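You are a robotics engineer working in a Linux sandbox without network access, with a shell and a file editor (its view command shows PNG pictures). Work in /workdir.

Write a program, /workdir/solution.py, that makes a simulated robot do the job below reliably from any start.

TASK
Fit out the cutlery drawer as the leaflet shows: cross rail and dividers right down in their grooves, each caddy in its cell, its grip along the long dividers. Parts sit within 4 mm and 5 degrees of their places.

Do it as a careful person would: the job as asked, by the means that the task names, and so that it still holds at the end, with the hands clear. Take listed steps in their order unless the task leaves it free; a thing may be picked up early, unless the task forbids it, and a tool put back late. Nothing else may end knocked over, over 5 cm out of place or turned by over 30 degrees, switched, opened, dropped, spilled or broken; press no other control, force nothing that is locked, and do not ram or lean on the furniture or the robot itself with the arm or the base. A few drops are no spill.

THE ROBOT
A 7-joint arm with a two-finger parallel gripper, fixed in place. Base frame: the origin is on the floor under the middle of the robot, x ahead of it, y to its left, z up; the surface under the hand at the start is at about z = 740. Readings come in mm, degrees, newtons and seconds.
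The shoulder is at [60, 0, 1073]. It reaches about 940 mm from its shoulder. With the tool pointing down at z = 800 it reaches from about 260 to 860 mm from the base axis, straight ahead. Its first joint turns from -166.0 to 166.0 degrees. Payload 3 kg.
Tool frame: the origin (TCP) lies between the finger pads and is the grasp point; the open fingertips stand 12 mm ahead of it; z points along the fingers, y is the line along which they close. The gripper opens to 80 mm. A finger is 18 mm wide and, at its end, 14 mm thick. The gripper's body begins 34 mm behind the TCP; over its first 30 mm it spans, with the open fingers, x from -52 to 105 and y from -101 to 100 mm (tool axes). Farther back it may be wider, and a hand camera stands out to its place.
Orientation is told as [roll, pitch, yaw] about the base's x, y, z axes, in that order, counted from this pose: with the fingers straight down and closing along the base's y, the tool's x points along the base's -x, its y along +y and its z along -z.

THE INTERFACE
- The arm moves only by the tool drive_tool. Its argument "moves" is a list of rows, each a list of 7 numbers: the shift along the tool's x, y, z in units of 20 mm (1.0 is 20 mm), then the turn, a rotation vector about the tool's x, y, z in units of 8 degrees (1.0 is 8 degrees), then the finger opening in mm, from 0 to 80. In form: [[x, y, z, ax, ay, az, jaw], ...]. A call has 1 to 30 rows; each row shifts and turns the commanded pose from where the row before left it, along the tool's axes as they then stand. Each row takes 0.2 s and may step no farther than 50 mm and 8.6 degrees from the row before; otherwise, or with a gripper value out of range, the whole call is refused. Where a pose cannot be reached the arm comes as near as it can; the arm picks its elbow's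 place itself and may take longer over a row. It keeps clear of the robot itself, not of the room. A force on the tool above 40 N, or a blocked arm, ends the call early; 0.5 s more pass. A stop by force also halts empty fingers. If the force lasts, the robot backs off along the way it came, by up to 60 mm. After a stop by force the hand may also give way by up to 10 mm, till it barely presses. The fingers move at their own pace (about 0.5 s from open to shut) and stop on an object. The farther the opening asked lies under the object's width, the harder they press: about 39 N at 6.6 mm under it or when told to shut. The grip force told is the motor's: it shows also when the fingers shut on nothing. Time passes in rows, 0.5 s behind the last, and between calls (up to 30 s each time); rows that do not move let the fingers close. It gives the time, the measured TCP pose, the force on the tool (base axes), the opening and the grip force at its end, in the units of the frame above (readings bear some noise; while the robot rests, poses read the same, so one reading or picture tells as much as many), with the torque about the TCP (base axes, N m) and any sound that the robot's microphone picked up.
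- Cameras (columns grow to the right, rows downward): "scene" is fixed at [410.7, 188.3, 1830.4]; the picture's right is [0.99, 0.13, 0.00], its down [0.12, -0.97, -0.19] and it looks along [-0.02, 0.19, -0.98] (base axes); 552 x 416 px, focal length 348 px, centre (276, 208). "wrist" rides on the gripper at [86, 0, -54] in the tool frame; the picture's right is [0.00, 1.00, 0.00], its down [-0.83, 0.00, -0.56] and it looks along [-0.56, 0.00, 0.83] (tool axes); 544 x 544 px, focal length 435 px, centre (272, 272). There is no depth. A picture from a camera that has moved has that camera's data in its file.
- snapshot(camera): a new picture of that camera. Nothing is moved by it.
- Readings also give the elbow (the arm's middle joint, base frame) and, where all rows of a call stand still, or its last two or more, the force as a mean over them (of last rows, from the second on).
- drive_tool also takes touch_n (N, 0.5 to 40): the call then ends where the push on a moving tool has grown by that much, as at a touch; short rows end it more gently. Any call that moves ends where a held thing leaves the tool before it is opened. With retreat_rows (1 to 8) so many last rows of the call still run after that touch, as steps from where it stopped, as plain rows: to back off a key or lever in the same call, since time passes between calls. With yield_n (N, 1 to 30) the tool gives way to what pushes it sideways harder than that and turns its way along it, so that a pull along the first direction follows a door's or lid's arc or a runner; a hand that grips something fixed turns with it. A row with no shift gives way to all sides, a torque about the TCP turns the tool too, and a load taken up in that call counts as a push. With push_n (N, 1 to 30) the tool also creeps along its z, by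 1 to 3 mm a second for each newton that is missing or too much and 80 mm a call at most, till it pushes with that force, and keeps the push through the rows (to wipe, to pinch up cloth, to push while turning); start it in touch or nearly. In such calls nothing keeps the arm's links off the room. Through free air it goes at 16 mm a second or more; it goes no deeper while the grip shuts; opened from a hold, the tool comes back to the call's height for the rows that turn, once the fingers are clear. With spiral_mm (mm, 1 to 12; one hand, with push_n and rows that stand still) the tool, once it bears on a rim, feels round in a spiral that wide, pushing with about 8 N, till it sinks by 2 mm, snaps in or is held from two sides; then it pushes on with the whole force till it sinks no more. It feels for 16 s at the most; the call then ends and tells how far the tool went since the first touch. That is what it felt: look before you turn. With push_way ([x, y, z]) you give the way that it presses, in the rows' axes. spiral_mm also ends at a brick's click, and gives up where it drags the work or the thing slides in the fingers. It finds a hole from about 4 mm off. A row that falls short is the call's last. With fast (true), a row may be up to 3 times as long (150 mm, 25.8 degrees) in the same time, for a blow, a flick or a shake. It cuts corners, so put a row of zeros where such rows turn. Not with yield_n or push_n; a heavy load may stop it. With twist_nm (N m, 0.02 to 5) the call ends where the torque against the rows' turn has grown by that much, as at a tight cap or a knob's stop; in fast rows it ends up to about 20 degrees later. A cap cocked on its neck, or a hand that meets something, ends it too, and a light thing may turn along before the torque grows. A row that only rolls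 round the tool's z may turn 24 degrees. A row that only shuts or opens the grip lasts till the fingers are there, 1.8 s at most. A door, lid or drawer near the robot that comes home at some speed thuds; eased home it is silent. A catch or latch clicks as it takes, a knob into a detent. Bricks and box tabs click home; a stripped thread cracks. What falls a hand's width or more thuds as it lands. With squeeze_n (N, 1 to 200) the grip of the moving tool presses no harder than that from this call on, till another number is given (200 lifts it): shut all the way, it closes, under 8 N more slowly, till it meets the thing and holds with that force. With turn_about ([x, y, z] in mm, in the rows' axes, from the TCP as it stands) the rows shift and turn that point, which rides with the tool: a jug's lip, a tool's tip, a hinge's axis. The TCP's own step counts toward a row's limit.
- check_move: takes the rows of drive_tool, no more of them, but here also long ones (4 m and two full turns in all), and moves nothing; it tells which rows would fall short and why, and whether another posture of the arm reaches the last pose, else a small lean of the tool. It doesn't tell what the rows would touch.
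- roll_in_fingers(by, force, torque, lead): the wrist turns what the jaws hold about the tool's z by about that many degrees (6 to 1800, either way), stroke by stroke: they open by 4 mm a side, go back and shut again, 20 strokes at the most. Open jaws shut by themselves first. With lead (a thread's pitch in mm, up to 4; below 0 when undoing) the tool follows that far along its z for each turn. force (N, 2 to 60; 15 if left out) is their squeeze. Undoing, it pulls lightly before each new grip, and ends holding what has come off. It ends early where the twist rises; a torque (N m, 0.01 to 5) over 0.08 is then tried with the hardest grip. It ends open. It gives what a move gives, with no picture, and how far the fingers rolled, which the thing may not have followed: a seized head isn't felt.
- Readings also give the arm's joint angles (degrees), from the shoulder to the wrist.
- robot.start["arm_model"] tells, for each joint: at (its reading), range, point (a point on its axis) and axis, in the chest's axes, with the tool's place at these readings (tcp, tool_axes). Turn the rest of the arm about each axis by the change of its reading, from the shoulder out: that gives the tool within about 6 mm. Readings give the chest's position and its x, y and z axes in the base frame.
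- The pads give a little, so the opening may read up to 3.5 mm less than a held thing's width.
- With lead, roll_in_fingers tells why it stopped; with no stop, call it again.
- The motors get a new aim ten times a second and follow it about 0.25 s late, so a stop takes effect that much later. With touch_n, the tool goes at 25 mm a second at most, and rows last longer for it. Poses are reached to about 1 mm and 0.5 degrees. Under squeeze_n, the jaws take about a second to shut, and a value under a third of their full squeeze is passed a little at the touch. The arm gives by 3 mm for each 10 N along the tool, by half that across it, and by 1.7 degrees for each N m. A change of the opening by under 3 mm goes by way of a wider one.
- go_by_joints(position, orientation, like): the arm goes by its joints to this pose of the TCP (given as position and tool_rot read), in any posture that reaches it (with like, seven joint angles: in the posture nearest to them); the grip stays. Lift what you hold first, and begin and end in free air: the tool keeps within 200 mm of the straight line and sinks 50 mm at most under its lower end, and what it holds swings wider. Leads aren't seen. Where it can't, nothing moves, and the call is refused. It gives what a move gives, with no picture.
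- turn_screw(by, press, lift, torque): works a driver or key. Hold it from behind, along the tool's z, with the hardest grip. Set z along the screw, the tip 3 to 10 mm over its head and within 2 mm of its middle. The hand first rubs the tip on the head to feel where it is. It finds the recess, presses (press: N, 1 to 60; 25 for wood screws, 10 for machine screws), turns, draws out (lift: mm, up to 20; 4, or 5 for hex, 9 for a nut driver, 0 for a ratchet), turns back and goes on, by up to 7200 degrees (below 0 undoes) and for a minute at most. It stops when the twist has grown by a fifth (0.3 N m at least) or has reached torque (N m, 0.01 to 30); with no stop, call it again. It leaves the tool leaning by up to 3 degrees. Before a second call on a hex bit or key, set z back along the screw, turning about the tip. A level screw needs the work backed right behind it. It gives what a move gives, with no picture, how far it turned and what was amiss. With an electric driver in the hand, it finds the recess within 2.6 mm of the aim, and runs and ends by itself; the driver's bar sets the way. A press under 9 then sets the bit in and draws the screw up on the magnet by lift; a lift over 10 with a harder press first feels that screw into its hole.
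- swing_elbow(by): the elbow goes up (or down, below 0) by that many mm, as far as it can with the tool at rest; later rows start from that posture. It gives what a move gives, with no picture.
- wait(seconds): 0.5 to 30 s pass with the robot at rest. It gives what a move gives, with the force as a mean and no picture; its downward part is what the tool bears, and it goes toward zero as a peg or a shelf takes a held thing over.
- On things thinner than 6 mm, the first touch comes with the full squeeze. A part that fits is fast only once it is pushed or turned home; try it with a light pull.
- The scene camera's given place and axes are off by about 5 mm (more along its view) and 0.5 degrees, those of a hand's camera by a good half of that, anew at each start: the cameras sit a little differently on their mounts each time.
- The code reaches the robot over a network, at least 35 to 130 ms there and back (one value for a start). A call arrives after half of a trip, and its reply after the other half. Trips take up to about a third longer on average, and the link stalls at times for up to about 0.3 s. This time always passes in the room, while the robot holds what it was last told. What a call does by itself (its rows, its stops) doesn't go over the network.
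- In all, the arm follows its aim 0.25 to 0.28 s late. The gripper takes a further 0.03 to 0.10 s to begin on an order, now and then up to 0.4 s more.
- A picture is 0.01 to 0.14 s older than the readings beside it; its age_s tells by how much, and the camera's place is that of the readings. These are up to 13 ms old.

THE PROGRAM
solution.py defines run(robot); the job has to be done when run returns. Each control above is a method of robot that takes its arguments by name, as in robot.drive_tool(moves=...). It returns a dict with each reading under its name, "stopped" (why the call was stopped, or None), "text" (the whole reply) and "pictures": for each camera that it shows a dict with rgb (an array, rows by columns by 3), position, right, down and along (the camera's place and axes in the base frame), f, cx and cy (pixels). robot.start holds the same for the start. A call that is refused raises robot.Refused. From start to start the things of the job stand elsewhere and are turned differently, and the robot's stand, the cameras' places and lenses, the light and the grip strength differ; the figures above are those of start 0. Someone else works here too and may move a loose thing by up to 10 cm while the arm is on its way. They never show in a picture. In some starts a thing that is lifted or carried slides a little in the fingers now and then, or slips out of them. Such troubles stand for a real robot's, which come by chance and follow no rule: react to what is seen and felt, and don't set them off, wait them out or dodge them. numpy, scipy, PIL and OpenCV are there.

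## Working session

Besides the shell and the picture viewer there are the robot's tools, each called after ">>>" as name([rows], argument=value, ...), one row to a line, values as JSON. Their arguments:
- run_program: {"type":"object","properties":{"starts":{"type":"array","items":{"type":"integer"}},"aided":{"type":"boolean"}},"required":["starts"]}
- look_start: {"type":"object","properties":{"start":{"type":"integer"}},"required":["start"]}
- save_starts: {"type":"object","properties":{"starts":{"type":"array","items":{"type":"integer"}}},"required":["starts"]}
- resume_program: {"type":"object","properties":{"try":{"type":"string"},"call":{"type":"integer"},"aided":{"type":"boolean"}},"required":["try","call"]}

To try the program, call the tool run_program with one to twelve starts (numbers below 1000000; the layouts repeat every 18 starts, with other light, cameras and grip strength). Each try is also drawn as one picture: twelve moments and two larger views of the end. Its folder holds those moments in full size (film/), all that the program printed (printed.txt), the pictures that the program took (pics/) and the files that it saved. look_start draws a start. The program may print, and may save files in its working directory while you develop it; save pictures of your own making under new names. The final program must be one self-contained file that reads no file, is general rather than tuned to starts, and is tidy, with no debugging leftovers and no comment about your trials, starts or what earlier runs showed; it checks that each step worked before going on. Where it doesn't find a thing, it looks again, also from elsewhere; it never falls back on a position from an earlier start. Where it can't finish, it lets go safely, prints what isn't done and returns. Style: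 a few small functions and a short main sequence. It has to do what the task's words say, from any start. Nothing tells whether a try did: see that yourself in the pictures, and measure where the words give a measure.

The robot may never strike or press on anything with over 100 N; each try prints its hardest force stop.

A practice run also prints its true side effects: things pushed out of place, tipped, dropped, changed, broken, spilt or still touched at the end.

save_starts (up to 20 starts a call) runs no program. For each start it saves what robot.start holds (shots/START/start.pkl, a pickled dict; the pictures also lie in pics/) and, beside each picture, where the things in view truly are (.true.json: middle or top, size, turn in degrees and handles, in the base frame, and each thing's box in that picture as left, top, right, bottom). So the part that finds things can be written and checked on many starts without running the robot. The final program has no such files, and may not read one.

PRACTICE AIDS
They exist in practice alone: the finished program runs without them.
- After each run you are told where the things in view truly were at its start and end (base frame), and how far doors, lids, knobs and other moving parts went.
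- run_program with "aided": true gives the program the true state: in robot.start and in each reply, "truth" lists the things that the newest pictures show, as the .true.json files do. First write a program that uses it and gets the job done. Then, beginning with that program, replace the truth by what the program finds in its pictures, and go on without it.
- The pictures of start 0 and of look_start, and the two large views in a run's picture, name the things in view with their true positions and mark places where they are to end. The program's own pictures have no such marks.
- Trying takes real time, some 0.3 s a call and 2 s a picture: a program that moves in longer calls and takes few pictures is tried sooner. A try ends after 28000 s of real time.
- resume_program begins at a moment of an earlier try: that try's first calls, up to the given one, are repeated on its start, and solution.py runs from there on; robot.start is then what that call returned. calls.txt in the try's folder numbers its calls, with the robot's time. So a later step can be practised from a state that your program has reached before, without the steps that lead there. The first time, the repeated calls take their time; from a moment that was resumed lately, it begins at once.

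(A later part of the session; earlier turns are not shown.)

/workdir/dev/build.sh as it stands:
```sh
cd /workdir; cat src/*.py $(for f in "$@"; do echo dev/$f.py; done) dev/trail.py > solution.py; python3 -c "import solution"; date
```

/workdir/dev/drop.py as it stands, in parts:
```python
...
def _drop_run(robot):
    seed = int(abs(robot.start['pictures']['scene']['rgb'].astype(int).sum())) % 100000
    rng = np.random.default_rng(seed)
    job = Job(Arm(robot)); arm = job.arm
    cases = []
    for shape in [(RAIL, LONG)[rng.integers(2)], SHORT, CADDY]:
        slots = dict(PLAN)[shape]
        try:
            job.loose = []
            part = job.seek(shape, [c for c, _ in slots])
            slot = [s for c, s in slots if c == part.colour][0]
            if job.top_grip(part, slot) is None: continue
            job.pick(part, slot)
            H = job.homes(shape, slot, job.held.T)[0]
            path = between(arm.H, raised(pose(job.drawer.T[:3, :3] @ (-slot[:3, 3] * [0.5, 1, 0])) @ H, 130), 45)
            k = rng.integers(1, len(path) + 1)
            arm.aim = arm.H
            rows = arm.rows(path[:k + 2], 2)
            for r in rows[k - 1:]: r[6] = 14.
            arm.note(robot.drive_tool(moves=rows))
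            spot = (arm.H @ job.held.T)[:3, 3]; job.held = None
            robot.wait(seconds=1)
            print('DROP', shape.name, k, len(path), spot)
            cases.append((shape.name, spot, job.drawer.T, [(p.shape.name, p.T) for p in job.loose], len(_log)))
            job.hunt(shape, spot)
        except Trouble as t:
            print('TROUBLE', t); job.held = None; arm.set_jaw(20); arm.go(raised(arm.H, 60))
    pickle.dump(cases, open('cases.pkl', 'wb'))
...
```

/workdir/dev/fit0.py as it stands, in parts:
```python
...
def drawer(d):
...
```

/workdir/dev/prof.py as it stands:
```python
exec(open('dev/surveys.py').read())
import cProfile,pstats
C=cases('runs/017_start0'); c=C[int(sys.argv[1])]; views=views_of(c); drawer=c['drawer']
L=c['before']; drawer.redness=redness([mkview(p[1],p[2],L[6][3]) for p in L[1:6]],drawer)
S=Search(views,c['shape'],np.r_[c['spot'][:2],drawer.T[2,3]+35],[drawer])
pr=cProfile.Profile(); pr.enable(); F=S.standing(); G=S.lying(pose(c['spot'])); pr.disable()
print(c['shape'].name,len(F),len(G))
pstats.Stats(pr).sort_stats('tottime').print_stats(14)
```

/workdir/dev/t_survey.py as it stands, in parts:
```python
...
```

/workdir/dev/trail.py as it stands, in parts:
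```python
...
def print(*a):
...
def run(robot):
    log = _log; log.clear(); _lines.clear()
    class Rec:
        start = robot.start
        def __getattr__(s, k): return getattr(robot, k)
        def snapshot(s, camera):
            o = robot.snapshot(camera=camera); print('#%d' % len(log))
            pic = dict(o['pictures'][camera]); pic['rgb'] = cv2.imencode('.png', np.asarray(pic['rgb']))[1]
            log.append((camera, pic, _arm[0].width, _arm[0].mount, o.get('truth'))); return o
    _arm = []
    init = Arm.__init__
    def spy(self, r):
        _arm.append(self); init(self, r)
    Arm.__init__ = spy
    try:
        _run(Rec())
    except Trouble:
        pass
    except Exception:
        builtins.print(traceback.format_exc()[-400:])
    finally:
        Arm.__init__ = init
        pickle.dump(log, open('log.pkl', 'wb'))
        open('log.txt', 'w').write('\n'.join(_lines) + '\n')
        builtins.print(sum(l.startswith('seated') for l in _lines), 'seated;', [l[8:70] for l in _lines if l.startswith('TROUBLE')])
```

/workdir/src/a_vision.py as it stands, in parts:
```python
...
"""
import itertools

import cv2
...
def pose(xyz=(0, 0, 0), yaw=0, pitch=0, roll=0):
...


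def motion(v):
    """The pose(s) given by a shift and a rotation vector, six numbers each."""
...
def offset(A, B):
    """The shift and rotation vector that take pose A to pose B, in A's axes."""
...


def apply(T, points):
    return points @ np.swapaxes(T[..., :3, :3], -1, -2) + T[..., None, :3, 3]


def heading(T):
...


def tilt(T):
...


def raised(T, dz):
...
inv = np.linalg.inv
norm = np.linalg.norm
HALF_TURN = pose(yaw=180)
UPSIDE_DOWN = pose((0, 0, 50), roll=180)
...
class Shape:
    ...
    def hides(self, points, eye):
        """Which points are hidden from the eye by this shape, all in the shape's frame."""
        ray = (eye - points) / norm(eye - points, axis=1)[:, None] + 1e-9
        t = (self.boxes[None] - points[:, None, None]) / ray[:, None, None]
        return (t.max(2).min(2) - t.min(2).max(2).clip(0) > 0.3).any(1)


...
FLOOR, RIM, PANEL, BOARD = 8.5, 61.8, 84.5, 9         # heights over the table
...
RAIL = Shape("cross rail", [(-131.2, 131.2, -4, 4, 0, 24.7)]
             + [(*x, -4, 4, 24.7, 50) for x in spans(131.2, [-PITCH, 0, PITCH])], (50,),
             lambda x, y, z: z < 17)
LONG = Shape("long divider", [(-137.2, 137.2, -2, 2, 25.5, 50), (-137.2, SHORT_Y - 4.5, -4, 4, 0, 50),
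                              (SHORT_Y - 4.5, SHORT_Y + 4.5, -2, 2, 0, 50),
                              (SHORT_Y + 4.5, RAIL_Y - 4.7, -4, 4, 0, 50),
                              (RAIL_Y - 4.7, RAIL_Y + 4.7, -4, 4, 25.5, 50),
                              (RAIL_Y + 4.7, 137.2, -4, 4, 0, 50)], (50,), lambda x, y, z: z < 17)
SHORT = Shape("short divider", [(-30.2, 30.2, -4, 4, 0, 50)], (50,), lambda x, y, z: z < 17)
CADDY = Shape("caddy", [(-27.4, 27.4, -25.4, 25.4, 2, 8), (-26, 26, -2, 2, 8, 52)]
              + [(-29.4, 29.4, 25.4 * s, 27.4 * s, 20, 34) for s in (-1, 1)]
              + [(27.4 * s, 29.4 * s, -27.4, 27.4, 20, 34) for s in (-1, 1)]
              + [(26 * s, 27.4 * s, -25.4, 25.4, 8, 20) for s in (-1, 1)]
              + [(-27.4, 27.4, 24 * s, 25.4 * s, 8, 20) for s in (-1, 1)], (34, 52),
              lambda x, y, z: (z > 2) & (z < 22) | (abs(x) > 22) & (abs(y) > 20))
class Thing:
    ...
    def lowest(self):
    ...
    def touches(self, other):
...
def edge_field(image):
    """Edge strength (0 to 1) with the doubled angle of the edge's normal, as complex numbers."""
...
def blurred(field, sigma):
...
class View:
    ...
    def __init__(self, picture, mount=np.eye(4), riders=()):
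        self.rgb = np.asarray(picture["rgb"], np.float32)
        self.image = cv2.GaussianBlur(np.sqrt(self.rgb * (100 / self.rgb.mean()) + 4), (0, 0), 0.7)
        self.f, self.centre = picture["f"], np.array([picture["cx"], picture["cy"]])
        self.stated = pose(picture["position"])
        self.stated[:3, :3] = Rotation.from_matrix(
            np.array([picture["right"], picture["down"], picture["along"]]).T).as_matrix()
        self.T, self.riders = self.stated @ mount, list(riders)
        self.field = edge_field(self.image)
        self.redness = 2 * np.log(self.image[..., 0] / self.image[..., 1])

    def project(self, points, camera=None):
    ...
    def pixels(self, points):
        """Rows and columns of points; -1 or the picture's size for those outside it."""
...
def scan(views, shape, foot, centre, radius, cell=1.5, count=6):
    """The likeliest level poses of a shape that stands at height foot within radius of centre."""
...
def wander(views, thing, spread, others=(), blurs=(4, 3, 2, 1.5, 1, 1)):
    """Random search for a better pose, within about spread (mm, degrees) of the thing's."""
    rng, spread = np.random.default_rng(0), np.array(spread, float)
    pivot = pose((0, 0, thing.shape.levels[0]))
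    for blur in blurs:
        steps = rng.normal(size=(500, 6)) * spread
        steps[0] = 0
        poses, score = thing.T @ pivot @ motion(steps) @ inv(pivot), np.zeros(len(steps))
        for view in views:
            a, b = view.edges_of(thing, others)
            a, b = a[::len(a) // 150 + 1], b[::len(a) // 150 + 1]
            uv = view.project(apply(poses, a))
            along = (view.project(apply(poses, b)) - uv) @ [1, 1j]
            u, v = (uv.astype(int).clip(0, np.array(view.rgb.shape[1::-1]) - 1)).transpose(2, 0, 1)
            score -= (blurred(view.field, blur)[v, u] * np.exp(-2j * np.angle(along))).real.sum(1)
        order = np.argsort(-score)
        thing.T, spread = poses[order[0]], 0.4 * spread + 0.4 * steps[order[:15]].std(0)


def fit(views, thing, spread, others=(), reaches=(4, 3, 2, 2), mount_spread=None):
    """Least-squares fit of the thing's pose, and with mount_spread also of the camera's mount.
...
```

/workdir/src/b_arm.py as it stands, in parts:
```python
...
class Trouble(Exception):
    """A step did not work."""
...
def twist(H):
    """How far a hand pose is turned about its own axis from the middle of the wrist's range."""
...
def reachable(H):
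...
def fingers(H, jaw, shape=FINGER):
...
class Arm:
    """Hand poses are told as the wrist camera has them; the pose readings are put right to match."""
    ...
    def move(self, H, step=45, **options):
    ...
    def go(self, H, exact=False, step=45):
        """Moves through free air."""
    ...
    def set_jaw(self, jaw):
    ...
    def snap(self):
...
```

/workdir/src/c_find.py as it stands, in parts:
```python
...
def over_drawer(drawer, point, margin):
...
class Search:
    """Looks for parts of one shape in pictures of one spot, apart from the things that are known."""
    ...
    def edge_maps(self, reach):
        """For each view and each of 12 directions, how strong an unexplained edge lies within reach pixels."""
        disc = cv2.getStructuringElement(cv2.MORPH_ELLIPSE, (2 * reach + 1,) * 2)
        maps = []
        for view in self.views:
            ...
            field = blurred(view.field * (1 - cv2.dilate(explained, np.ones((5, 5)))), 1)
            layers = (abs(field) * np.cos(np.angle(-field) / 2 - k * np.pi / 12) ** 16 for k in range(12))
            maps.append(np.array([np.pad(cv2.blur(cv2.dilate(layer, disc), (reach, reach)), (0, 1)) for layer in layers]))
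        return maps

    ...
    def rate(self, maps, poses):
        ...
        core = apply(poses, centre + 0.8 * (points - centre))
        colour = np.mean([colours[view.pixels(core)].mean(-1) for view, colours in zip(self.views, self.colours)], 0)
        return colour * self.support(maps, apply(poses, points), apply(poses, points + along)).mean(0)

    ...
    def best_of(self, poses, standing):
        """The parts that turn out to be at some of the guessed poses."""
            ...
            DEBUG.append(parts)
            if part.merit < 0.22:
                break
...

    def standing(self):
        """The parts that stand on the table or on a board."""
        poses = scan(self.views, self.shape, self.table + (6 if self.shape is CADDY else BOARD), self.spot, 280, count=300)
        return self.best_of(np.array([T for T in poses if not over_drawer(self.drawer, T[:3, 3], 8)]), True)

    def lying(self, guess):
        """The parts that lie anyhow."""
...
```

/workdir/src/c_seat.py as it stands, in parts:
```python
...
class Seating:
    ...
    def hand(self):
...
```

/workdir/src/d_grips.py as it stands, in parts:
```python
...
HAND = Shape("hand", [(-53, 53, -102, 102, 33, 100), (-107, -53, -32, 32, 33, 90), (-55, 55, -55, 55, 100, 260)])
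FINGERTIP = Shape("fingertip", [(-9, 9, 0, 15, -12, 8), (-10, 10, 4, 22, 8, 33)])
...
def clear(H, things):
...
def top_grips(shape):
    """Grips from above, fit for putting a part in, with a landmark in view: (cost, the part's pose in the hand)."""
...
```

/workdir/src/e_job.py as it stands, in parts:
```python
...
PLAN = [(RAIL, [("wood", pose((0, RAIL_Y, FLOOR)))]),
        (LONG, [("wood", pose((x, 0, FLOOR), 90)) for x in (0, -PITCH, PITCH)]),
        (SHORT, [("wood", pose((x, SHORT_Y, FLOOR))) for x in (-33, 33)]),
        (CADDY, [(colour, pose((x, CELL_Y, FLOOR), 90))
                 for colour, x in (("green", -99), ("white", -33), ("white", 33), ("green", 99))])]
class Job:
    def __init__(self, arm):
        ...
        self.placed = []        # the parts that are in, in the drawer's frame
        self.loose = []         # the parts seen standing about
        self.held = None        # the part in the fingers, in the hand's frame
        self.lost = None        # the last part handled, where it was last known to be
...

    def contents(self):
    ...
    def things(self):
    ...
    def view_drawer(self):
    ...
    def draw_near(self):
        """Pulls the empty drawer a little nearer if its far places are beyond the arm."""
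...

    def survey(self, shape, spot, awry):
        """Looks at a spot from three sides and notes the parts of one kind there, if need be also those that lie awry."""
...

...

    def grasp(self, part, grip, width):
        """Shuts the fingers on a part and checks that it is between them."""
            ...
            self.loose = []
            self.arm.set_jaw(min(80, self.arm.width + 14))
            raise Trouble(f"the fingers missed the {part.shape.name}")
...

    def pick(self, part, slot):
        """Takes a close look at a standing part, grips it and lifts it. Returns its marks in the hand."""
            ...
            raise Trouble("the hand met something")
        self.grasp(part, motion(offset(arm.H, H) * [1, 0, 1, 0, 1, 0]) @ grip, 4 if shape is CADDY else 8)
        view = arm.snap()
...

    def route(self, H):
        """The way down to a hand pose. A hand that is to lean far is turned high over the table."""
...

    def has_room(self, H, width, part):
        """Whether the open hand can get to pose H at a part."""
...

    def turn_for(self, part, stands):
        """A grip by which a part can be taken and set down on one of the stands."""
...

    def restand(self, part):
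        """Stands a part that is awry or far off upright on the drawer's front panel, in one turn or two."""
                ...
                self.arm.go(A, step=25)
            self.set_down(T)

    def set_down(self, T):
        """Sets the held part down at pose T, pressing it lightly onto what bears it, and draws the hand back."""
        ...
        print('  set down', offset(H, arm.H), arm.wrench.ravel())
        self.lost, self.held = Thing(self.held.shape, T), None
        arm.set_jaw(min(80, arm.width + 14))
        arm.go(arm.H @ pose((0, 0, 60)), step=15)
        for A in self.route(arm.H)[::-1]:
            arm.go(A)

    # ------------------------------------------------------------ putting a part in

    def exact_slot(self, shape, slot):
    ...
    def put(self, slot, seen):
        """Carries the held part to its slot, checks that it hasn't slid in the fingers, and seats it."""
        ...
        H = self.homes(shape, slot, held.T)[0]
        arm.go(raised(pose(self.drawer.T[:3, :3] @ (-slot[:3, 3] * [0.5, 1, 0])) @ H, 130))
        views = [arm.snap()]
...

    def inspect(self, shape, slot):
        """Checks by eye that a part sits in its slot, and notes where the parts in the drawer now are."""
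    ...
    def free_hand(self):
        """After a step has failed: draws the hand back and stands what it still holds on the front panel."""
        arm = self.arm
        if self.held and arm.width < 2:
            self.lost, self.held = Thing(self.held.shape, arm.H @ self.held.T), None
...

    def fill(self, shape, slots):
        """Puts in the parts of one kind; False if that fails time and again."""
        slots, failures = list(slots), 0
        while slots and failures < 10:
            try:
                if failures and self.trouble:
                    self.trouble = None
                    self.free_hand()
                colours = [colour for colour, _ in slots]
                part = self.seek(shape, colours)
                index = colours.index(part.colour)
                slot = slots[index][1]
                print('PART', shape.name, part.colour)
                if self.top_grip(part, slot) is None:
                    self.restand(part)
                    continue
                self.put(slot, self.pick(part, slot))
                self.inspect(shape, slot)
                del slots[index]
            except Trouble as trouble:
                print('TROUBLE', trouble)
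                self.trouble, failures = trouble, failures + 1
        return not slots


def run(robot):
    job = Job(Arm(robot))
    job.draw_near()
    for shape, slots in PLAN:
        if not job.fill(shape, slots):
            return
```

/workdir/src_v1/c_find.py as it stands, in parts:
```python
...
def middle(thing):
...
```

```bash
cd /workdir && export OMP_NUM_THREADS=1; pkill -f t_survey; python3 - <<'EOF'
p='src/a_vision.py'; s=open(p).read()
s=s.replace('''        ray = (eye - points) / norm(eye - points, axis=1)[:, None] + 1e-9
        t = (self.boxes[None] - points[:, None, None]) / ray[:, None, None]
        return (t.max(2).min(2) - t.min(2).max(2).clip(0) > 0.3).any(1)
''','''        ray = (eye - points).T / norm(eye - points, axis=1) + 1e-9
        a, b = (np.ascontiguousarray(self.boxes.transpose(1, 2, 0))[..., None] - points.T.copy()[:, None]) / ray[:, None]
        return (np.maximum(a, b).min(0) - np.minimum(a, b).max(0).clip(0) > 0.3).any(0)
''')
s=s.replace('''    return points @ np.swapaxes(T[..., :3, :3], -1, -2) + T[..., None, :3, 3]
''','''    return np.swapaxes(T[..., :3, :3] @ np.swapaxes(points, -1, -2) + T[..., :3, 3:], -1, -2)
''')
s=s.replace('''        self.field = edge_field(self.image)
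''','''        self.field = edge_field(self.image)
        self.blurred = functools.cache(functools.partial(blurred, self.field))
''')
s=s.replace('import itertools\n','import functools\nimport itertools\n')
s=s.replace('''            score -= (blurred(view.field, blur)[v, u] * np.exp(-2j * np.angle(along))).real.sum(1)
''','''            score -= (view.blurred(blur)[v, u] * along.conj() / along).real.sum(1)
''')
open(p,'w').write(s)
p='src/c_find.py'; s=open(p).read()
s=s.replace('''            layers = (abs(field) * np.cos(np.angle(-field) / 2 - k * np.pi / 12) ** 16 for k in range(12))
''','''            strength, turn = abs(field), np.angle(-field)
            layers = (strength * np.exp(4 * np.cos(turn - k * np.pi / 6) - 4) for k in range(12))
''')
open(p,'w').write(s)
EOF
timeout 500 python3 dev/prof.py 0 | cut -c1-130 | grep -v '^$'
```

```text
cross rail 2 1
         3036160 function calls (3036144 primitive calls) in 41.439 seconds
   Ordered by: internal time
   List reduced from 277 to 14 due to restriction <14>
   ncalls  tottime  percall  cumtime  percall filename:lineno(function)
    27921    7.440    0.000    7.440    0.000 {built-in method numpy.array}
    65292    7.107    0.000    7.626    0.000 solution:39(apply)
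      112    3.683    0.033   15.955    0.142 solution:257(wander)
    24275    3.334    0.000    8.916    0.000 solution:179(project)
    16602    1.981    0.000    3.057    0.000 solution:87(hides)
      369    1.408    0.004    1.408    0.004 {built-in method scipy.fft._pocketfft.pypocketfft.c2c}
   102307    1.308    0.000    1.308    0.000 {method 'reduce' of 'numpy.ufunc' objects}
      326    1.030    0.003    4.515    0.014 solution:493(support)
     2847    0.655    0.000    5.409    0.002 solution:188(sees)
     3012    0.633    0.000    0.633    0.000 {remap}
     1304    0.567    0.000    2.313    0.002 solution:495(<genexpr>)
```

```bash
cd /workdir && export OMP_NUM_THREADS=1; timeout 575 python3 dev/t_lying.py > /tmp/lying.txt 2>&1; cat /tmp/lying.txt
```

```text
0 0 cr: T92/42 T92/28 + T80/57^90 | F38/35^85 miss [] 12 20s
1 0 sh:  + F74/48^90 T95/46^179 F64/41^89 | F70/27^99 miss [(314, 774, 0)] 4 13s
2 0 ca: T76/61 T68/61 +  | T49/33^135 miss [(270, 775, 0), (247, 766, 0)] 7 9s
3 1 lo: T90/45 T88/36 +  | F98/17^164 miss [(305, 774, 0), (257, 774, 0)] 13 13s
4 1 sh: F84/42 F82/41 F75/43 F78/29 + T86/45 | F44/34^103 miss [(442, 774, 0)] 7 13s
5 1 ca: T75/63 T68/60 +  | F44/27^52 miss [(422, 762, 145), (289, 775, 0)] 5 11s
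6 2 cr:  + T90/57^97 | F71/28^148 miss [] 5 19s
7 2 sh: T98/55 T90/47 + F78/65^97 F53/51^92 F66/39^94 | F54/39^87 miss [] 4 16s
8 2 ca: T80/53 T71/50 +  | T55/32^95 miss [(54, 777, 87), (353, 775, 0)] 6 12s
9 3 cr:  + T86/50^13 | F64/26^166 miss [] 6 20s
10 3 sh:  + T82/52^90 F58/37^4 | F49/41^82 miss [(334, 774, 0)] 1 13s
11 3 ca: T84/65 T79/54^11 T71/55 +  | F38/22^39 miss [(317, 772, 12)] 6 13s
12 4 lo: T83/52 T83/46 T85/44 + T78/52^90 | F61/35^114 miss [] 16 21s
13 4 sh: T90/54 T82/47 +  | F51/39^102 miss [] 4 10s
14 4 ca:  + T65/60 | F50/13^60 miss [(310, 775, 0), (491, 772, 11), (413, 775, 0)] 2 12s
15 5 lo: T93/25 + T86/44^11 | F60/31^112 miss [(338, 774, 0), (289, 774, 0)] 9 19s
16 5 sh: F64/36 + F70/43^90 F56/45^168 | F41/39^86 miss [(347, 774, 0), (422, 774, 0)] 2 12s
17 5 ca:  + T62/61 | F37/27^69 miss [(248, 775, 0), (273, 771, 8), (421, 775, 0)] 2 14s
18 6 cr: T97/32 + T88/57^101 F99/22^10 | F60/19^141 miss [] 9 20s
19 6 sh:  + T89/57^90 F87/64^101 F70/48^101 | F50/37^91 miss [(310, 774, 0)] 1 10s
20 6 ca:  + T61/63 | F56/25^154 miss [(354, 775, 0), (408, 775, 0), (402, 766, 0)] 2 10s
21 8 lo: T88/35 + T91/33 | F75/25^177 miss [(344, 774, 0), (294, 774, 0)] 6 16s
22 8 sh: T94/35 + T85/43^102 | F55/38^102 miss [] 2 9s
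23 8 ca: T77/62 T85/55 T68/64 T69/63 +  | F39/30^38 miss [] 7 12s
24 9 lo: T96/47 T94/44 +  | F66/27^66 miss [(300, 774, 0), (78, 765, 48)] 12 14s
25 9 sh: F77/44 + T93/66^89 | F42/25^105 miss [(400, 774, 0)] 2 10s
26 9 ca: T79/59 T83/56 T78/56 +  | F33/26^169 miss [(278, 775, 0)] 7 12s
27 10 cr: T89/47 T92/36 T60/52 T88/28 + F61/39^84 | F52/22^158 miss [] 18 18s
28 10 sh: F80/27 F66/33 + T93/44 | F47/34^38 miss [(254, 774, 0)] 3 10s
29 11 lo:  + T94/40 | F53/25^114 miss [(333, 774, 0), (283, 774, 0)] 4 18s
30 11 sh: F90/39 F74/45 F78/32 + F85/49^86 F74/50^179 F81/44^179 F70/33^171 | F57/37^37 miss [(357, 774, 0), (94, 773, 0)] 4 11s
31 11 ca: T87/58 T66/62 T70/52 +  | F46/21^61 miss [(322, 766, 0)] 5 9s
32 12 cr: T93/43 T95/24 +  | F41/29^24 miss [(57, 796, 69)] 8 13s
33 12 sh: T88/44 T84/45 + F59/39^81 F84/25^73 | F36/28^69 miss [] 2 9s
34 12 ca: T83/62 T73/60 T75/48^11 +  | F42/27^62 miss [(271, 774, 14)] 5 9s
```

```bash
cd /workdir && python3 - <<'EOF'
from PIL import Image
ims=[Image.open(f'pics/lying{k}.png') for k in (7,19,30)]
M=Image.new('RGB',(1632,544*3))
for i,im in enumerate(ims): M.paste(im,(0,544*i))
M.save('pics/m.png')
EOF
```

```text
(no output)
```

View /workdir/pics/m.png

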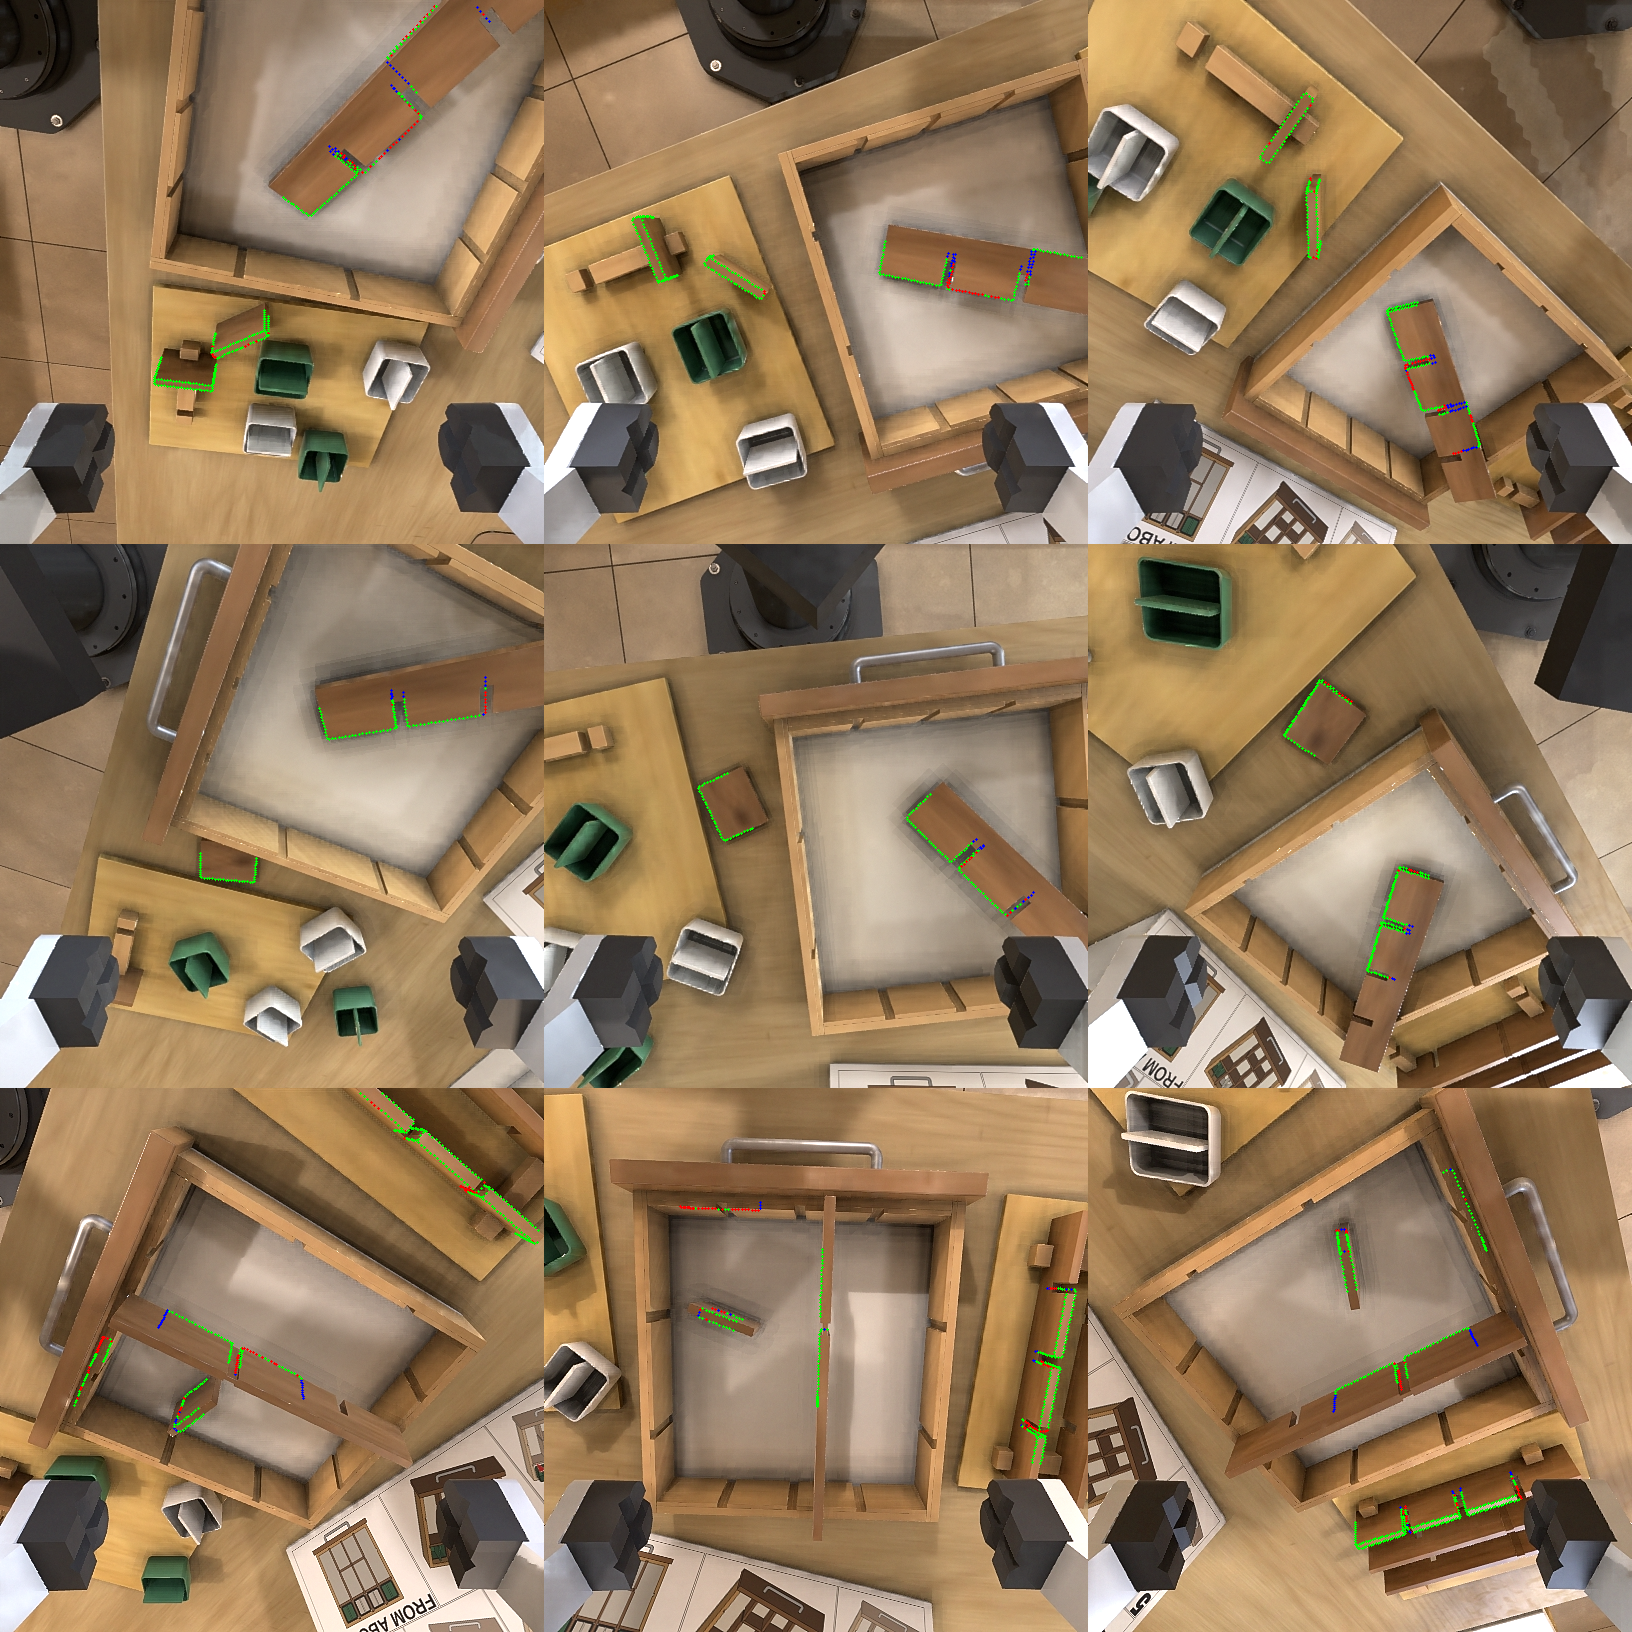

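```bash
cd /workdir && python3 - <<'EOF'
from PIL import Image
ims=[Image.open(f'pics/lying{k}.png') for k in (8,24,32)]
M=Image.new('RGB',(1632,544*3))
for i,im in enumerate(ims): M.paste(im,(0,544*i))
M.resize((1224,1224),Image.LANCZOS).save('pics/m.png')
EOF
```

```text
(no output)
```

View /workdir/pics/m.png

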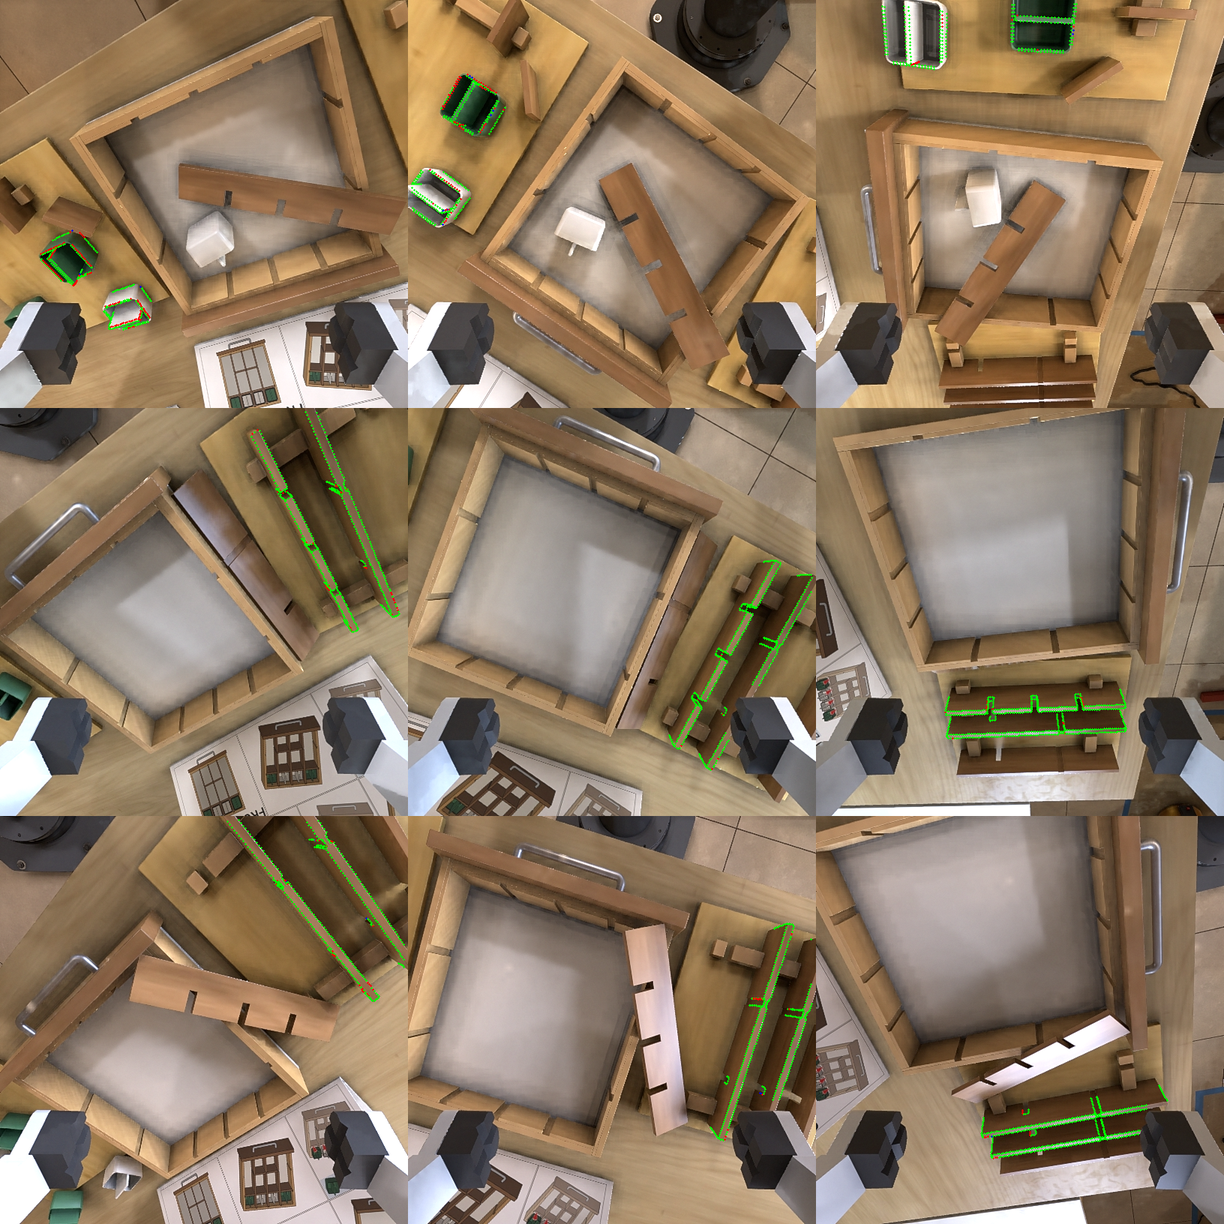

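```bash
cd /workdir && python3 - <<'EOF'
p='src/c_find.py'; s=open(p).read()
s=s.replace("colour = np.mean([colours[view.pixels(core)]","colour = np.max([colours[view.pixels(core)]")
s=s.replace("if part.merit < 0.22:","if part.merit < (0.22 if standing or self.shape is not CADDY else 0.17) or part.quality < 0.5:")
s=s.replace('''    def standing(self):
        """The parts that stand on the table or on a board."""
        poses = scan(self.views, self.shape, self.table + (6 if self.shape is CADDY else BOARD), self.spot, 280, count=300)
        return self.best_of(np.array([T for T in poses if not over_drawer(self.drawer, T[:3, 3], 8)]), True)
''','''    def standing(self, inside):
        """The parts that stand on the table or on a board and, if asked for, inside the drawer."""
        poses = scan(self.views, self.shape, self.table + (6 if self.shape is CADDY else BOARD), self.spot, 280, count=600)
        return self.best_of(np.array([T for T in poses if inside or not over_drawer(self.drawer, T[:3, 3], 8)]), True)
''')
open(p,'w').write(s)

p='src/e_job.py'; s=open(p).read()
a=s.index('    def survey('); b=s.index('    def grasp(')
s=s[:a]+'''    def look_round(self, spot, distance):
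        self.arm.jaw, turn = 80, self.chance.uniform(-25, 25)
        return [self.arm.look(spot, distance, turn + side, slope) for side, slope in ((-50, 65), (10, 85), (70, 65))]

    def survey(self, shape, spot, awry):
        """Notes the parts of one kind that stand around a spot and, if asked for, those that lie awry."""
        if awry:
            self.view_drawer()
        spot = np.r_[spot[:2], self.table + 35]
        search = Search(self.look_round(spot, 420), shape, spot, [self.drawer, *self.contents()])
        self.loose = search.standing(inside=awry) + (search.lying(self.lost.T if self.lost else pose(spot)) if awry else [])
        self.loose.sort(key=lambda part: -part.merit - over_drawer(self.drawer, part.middle(), 60) - (tilt(part.T) > 20))
        print('seek', shape.name, awry, [(p.shape.name[:2], p.colour[:2], int(100 * p.quality), int(100 * p.rating), p.middle(), int(tilt(p.T))) for p in self.loose])

    def confirm(self, part, slot):
        """Corrects a part's pose by a close look; False if it isn't there."""
        arm, grip, before = self.arm, self.top_grip(part, slot), part.T
        if grip is None:
            views = self.look_round(part.middle(), 240 + part.shape.radius)
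            quality = fit(views, part, [3, 3, 3, 5, 5, 5], self.things())
        else:
            arm.jaw, H = 17 if part.shape is CADDY else 22, part.T @ inv(grip)
            arm.go(raised(H, 100))
            arm.go(H @ pose((0, 0, 75)))
            views = [arm.snap()]
            if part.shape is CADDY:
                wander(views, part, [2, 2, 3, 4, 4, 2], self.things(), blurs=(5, 4, 3, 2, 1.5))
                quality = fit(views, part, [3, 3, 3, 5, 5, 3], self.things(), reaches=(6, 4, 3, 2))
            else:
                levels = [z for z in self.table + np.array([0, BOARD, RIM, PANEL]) if abs(z - part.T[2, 3]) < 4]
                part.T = pose((*part.T[:2, 3], [*levels, part.T[2, 3]][0]), heading(part.T))
                quality = fit(views, part, [3, 3, 0, 0, 0, 2], self.things(), reaches=(8, 6, 4, 3, 2))
        print('  close', len(views), round(quality, 2), part.middle(), tilt(part.T), 'moved', offset(before, part.T))
        return quality > (0.45 if grip is None and part.shape is CADDY else 0.5)

    def seek(self, shape, slots):
        """The next part of a kind and its slot: the part that was lost, else the one best seen beside the drawer."""
        sides = sorted(apply(self.drawer.T, np.array([[330, 0, 40], [-330, 0, 40]])), key=bearing,
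                       reverse=shape in (RAIL, LONG))
        around = apply(self.drawer.T, np.array([[0, 0, 0], [-260, 220, 0], [260, 220, 0], [-560, 50, 0], [560, 50, 0]]))
        for look in [self.lost and (self.lost.middle(), True), *((spot, False) for spot in sides),
                     *((spot, True) for spot in (*sides, *around))]:
            if look:
                self.survey(shape, *look)
            for part in self.loose[:]:
                free = [slot for slot in slots if part.shape is shape and slot.colour == part.colour]
                if free:
                    self.loose.remove(part)
                    if self.confirm(part, free[0].T):
                        self.lost = part
                        return part, free[0]
        raise Trouble(f"no {shape.name} is found")

    # ------------------------------------------------------------ gripping

    def has_room(self, H, width, part):
        """Whether the open hand can get to pose H at a part."""
        before, tips = H @ pose((0, 0, 60)), fingers(H, min(80, width + 14), FINGERTIP)
        return (all(map(reachable, (H, before, raised(H, 105))))
                and min(tip.lowest() for tip in tips) > part.lowest() - 1 and Thing(HAND, H).lowest() > self.table + 10
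                and clear(H, [part, *self.things()]) and clear(before, self.things())
                and not any(tip.touches(thing) for tip in tips for thing in self.things()))

    def homes(self, shape, slot, grip):
        """The hand poses that would put a part so gripped in its slot, the best first."""
        ends = [self.drawer.T @ slot @ turn @ inv(grip) for turn in [np.eye(4), HALF_TURN][:1 if shape is LONG else 2]]
        ends = [H for H in ends if reachable(H) and reachable(raised(H, 130)) and clear(H, [self.drawer, *self.contents()])]
        return sorted(ends, key=lambda H: abs(twist(H) + 25) - 400 * (shape is CADDY) * (H[:3, 0] @ self.drawer.T[:3, 1]))

    def top_grip(self, part, slot):
        """The best grip that takes a standing part straight to its slot, if there is one."""
        if tilt(part.T) > {CADDY: 16, SHORT: 4}.get(part.shape, 1.5):
            return None
        options = [(cost + abs(twist(part.T @ inv(grip)) + 25) / 200, grip) for cost, grip in top_grips(part.shape)]
        for _, grip in sorted(options, key=lambda option: option[0]):
            H = part.T @ inv(grip)
            if self.has_room(H, 6, part) and Thing(HAND, H).lowest() > self.table + 28 and self.homes(part.shape, slot, grip):
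                return grip
        return None

'''+s[b:]
a=s.index('    def has_room(',s.index('def route')); b=s.index('    def turn_for(')
s=s[:a]+s[b:]
s=s.replace('''            self.loose = []
            self.arm.set_jaw(min(80''','''            self.arm.set_jaw(min(80''')
a=s.index('    def pick('); b=s.index('        self.grasp(part, motion(')
s=s[:a]+'''    def pick(self, part, grip):
        """Grips a standing part from above and lifts it. Returns its marks in the hand."""
        arm, shape, H = self.arm, part.shape, part.T @ inv(grip)
        arm.jaw = 17 if shape is CADDY else 22
        arm.go(H @ pose((0, 0, 75)))
        arm.go(H @ pose((0, 0, 25)), exact=True)
        if not arm.move(H, touch_n=6):
            raise Trouble("the hand met something")
'''+s[b:]
s=s.replace('''            self.set_down(T)

    def set_down''','''            self.set_down(T)

    def set_down''')
s=s.replace('''        self.lost, self.held = Thing(self.held.shape, T), None
        arm.set_jaw(min(80, arm.width + 14))
        arm.go(arm.H @ pose((0, 0, 60)), step=15)
        for A in self.route(arm.H)[::-1]:
            arm.go(A)
''','''        self.lost, self.held = Thing(self.held.shape, T, self.held.colour), None
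        arm.set_jaw(min(80, arm.width + 14))
        arm.go(arm.H @ pose((0, 0, 60)), step=15)
        for A in self.route(arm.H)[::-1]:
            arm.go(A)

    def expect_parked(self):
        """Makes the part that was just stood up the next one to take."""
        if tilt(self.lost.T) > 179:
            self.lost.T = self.lost.T @ UPSIDE_DOWN
        self.loose.insert(0, self.lost)
''')
a=s.index('    def fill(')
s=s[:a]+'''    def fill(self, shape, slots):
        """Puts in the parts of one kind, trying anew where a step fails."""
        slots, trouble = [Thing(shape, T, colour) for colour, T in slots], None
        for _ in range(len(slots) + 12):
            try:
                if trouble:
                    self.free_hand()
                trouble = None
                part, slot = self.seek(shape, slots)
                print('PART', shape.name, part.colour)
                grip = self.top_grip(part, slot.T)
                if grip is None:
                    self.restand(part)
                    continue
                self.put(slot.T, self.pick(part, grip))
                self.inspect(shape, slot.T)
                slots.remove(slot)
                if not slots:
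                    return
            except Trouble as error:
                print('TROUBLE', error)
                trouble = error
        raise trouble or Trouble(f"a {shape.name} won't stand")


def run(robot):
    job = Job(Arm(robot))
    job.draw_near()
    for shape, slots in PLAN:
        job.fill(shape, slots)
'''
open(p,'w').write(s)
EOF
```

```text
(no output)
```

```bash
cd /workdir && python3 - <<'EOF'
p='src/e_job.py'; s=open(p).read()
a=s.index('\n    def expect_parked'); b=s.index('\n    # ------------------------------------------------------------ putting a part in')
s=s[:a]+s[b:]
s=s.replace('''        self.lost, self.held = Thing(self.held.shape, T, self.held.colour), None
''','''        self.lost, self.held = Thing(self.held.shape, T, self.held.colour), None
        self.loose = [self.lost]
''')
s=s.replace('''        for look in [self.lost and (self.lost.middle(), True), *((spot, False) for spot in sides),
                     *((spot, True) for spot in (*sides, *around))]:
''','''        looks = [(spot, False) for spot in sides] + [(spot, True) for spot in (*sides, *around)]
        for look in [None, self.lost and (self.lost.middle(), True), *looks]:
''')
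s=s.replace('''        arm = self.arm
        if self.held and arm.width < 2:''','''        arm, self.loose = self.arm, []
        if self.held and arm.width < 2:''')
s=s.replace('''        if tilt(part.T) > {CADDY: 16, SHORT: 4}.get(part.shape, 1.5):
            return None
''','''        if part.shape is SHORT and tilt(part.T) > 90:
            part.T = part.T @ UPSIDE_DOWN
        if tilt(part.T) > 16 or part.shape is not CADDY and (tilt(part.T) > 7 or abs(part.T[2, 0]) * part.shape.radius > 3):
            return None
''')
s=s.replace("        arm.go(raised(pose(self.drawer.T[:3, :3] @ (-slot[:3, 3] * [0.5, 1, 0])) @ H, 130))","        arm.go(raised(pose(self.drawer.T[:3, :3] @ (-slot[:3, 3] * [0.5, 1, 0])) @ H, 130), step=35)")
open(p,'w').write(s)
EOF
sed -i 's/F=S.standing();/F=S.standing(True);/' dev/t_lying.py dev/prof.py; sed -i 's/\.standing()/.standing(False)/' dev/t_survey.py
python3 - <<'EOF'
p='/workdir/dev/trail.py'; s=open(p).read()
s=s.replace('''    except Trouble:
        pass''','''    except Trouble as t:
        builtins.print('GAVE UP', t)''').replace("[l[8:70] for l in _lines if l.startswith('TROUBLE')])","[l[12:50] for l in _lines if l.startswith('TROUBLE')][:6])")
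open(p,'w').write(s)
EOF
sh dev/build.sh
```

```text
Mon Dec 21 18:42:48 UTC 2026
```

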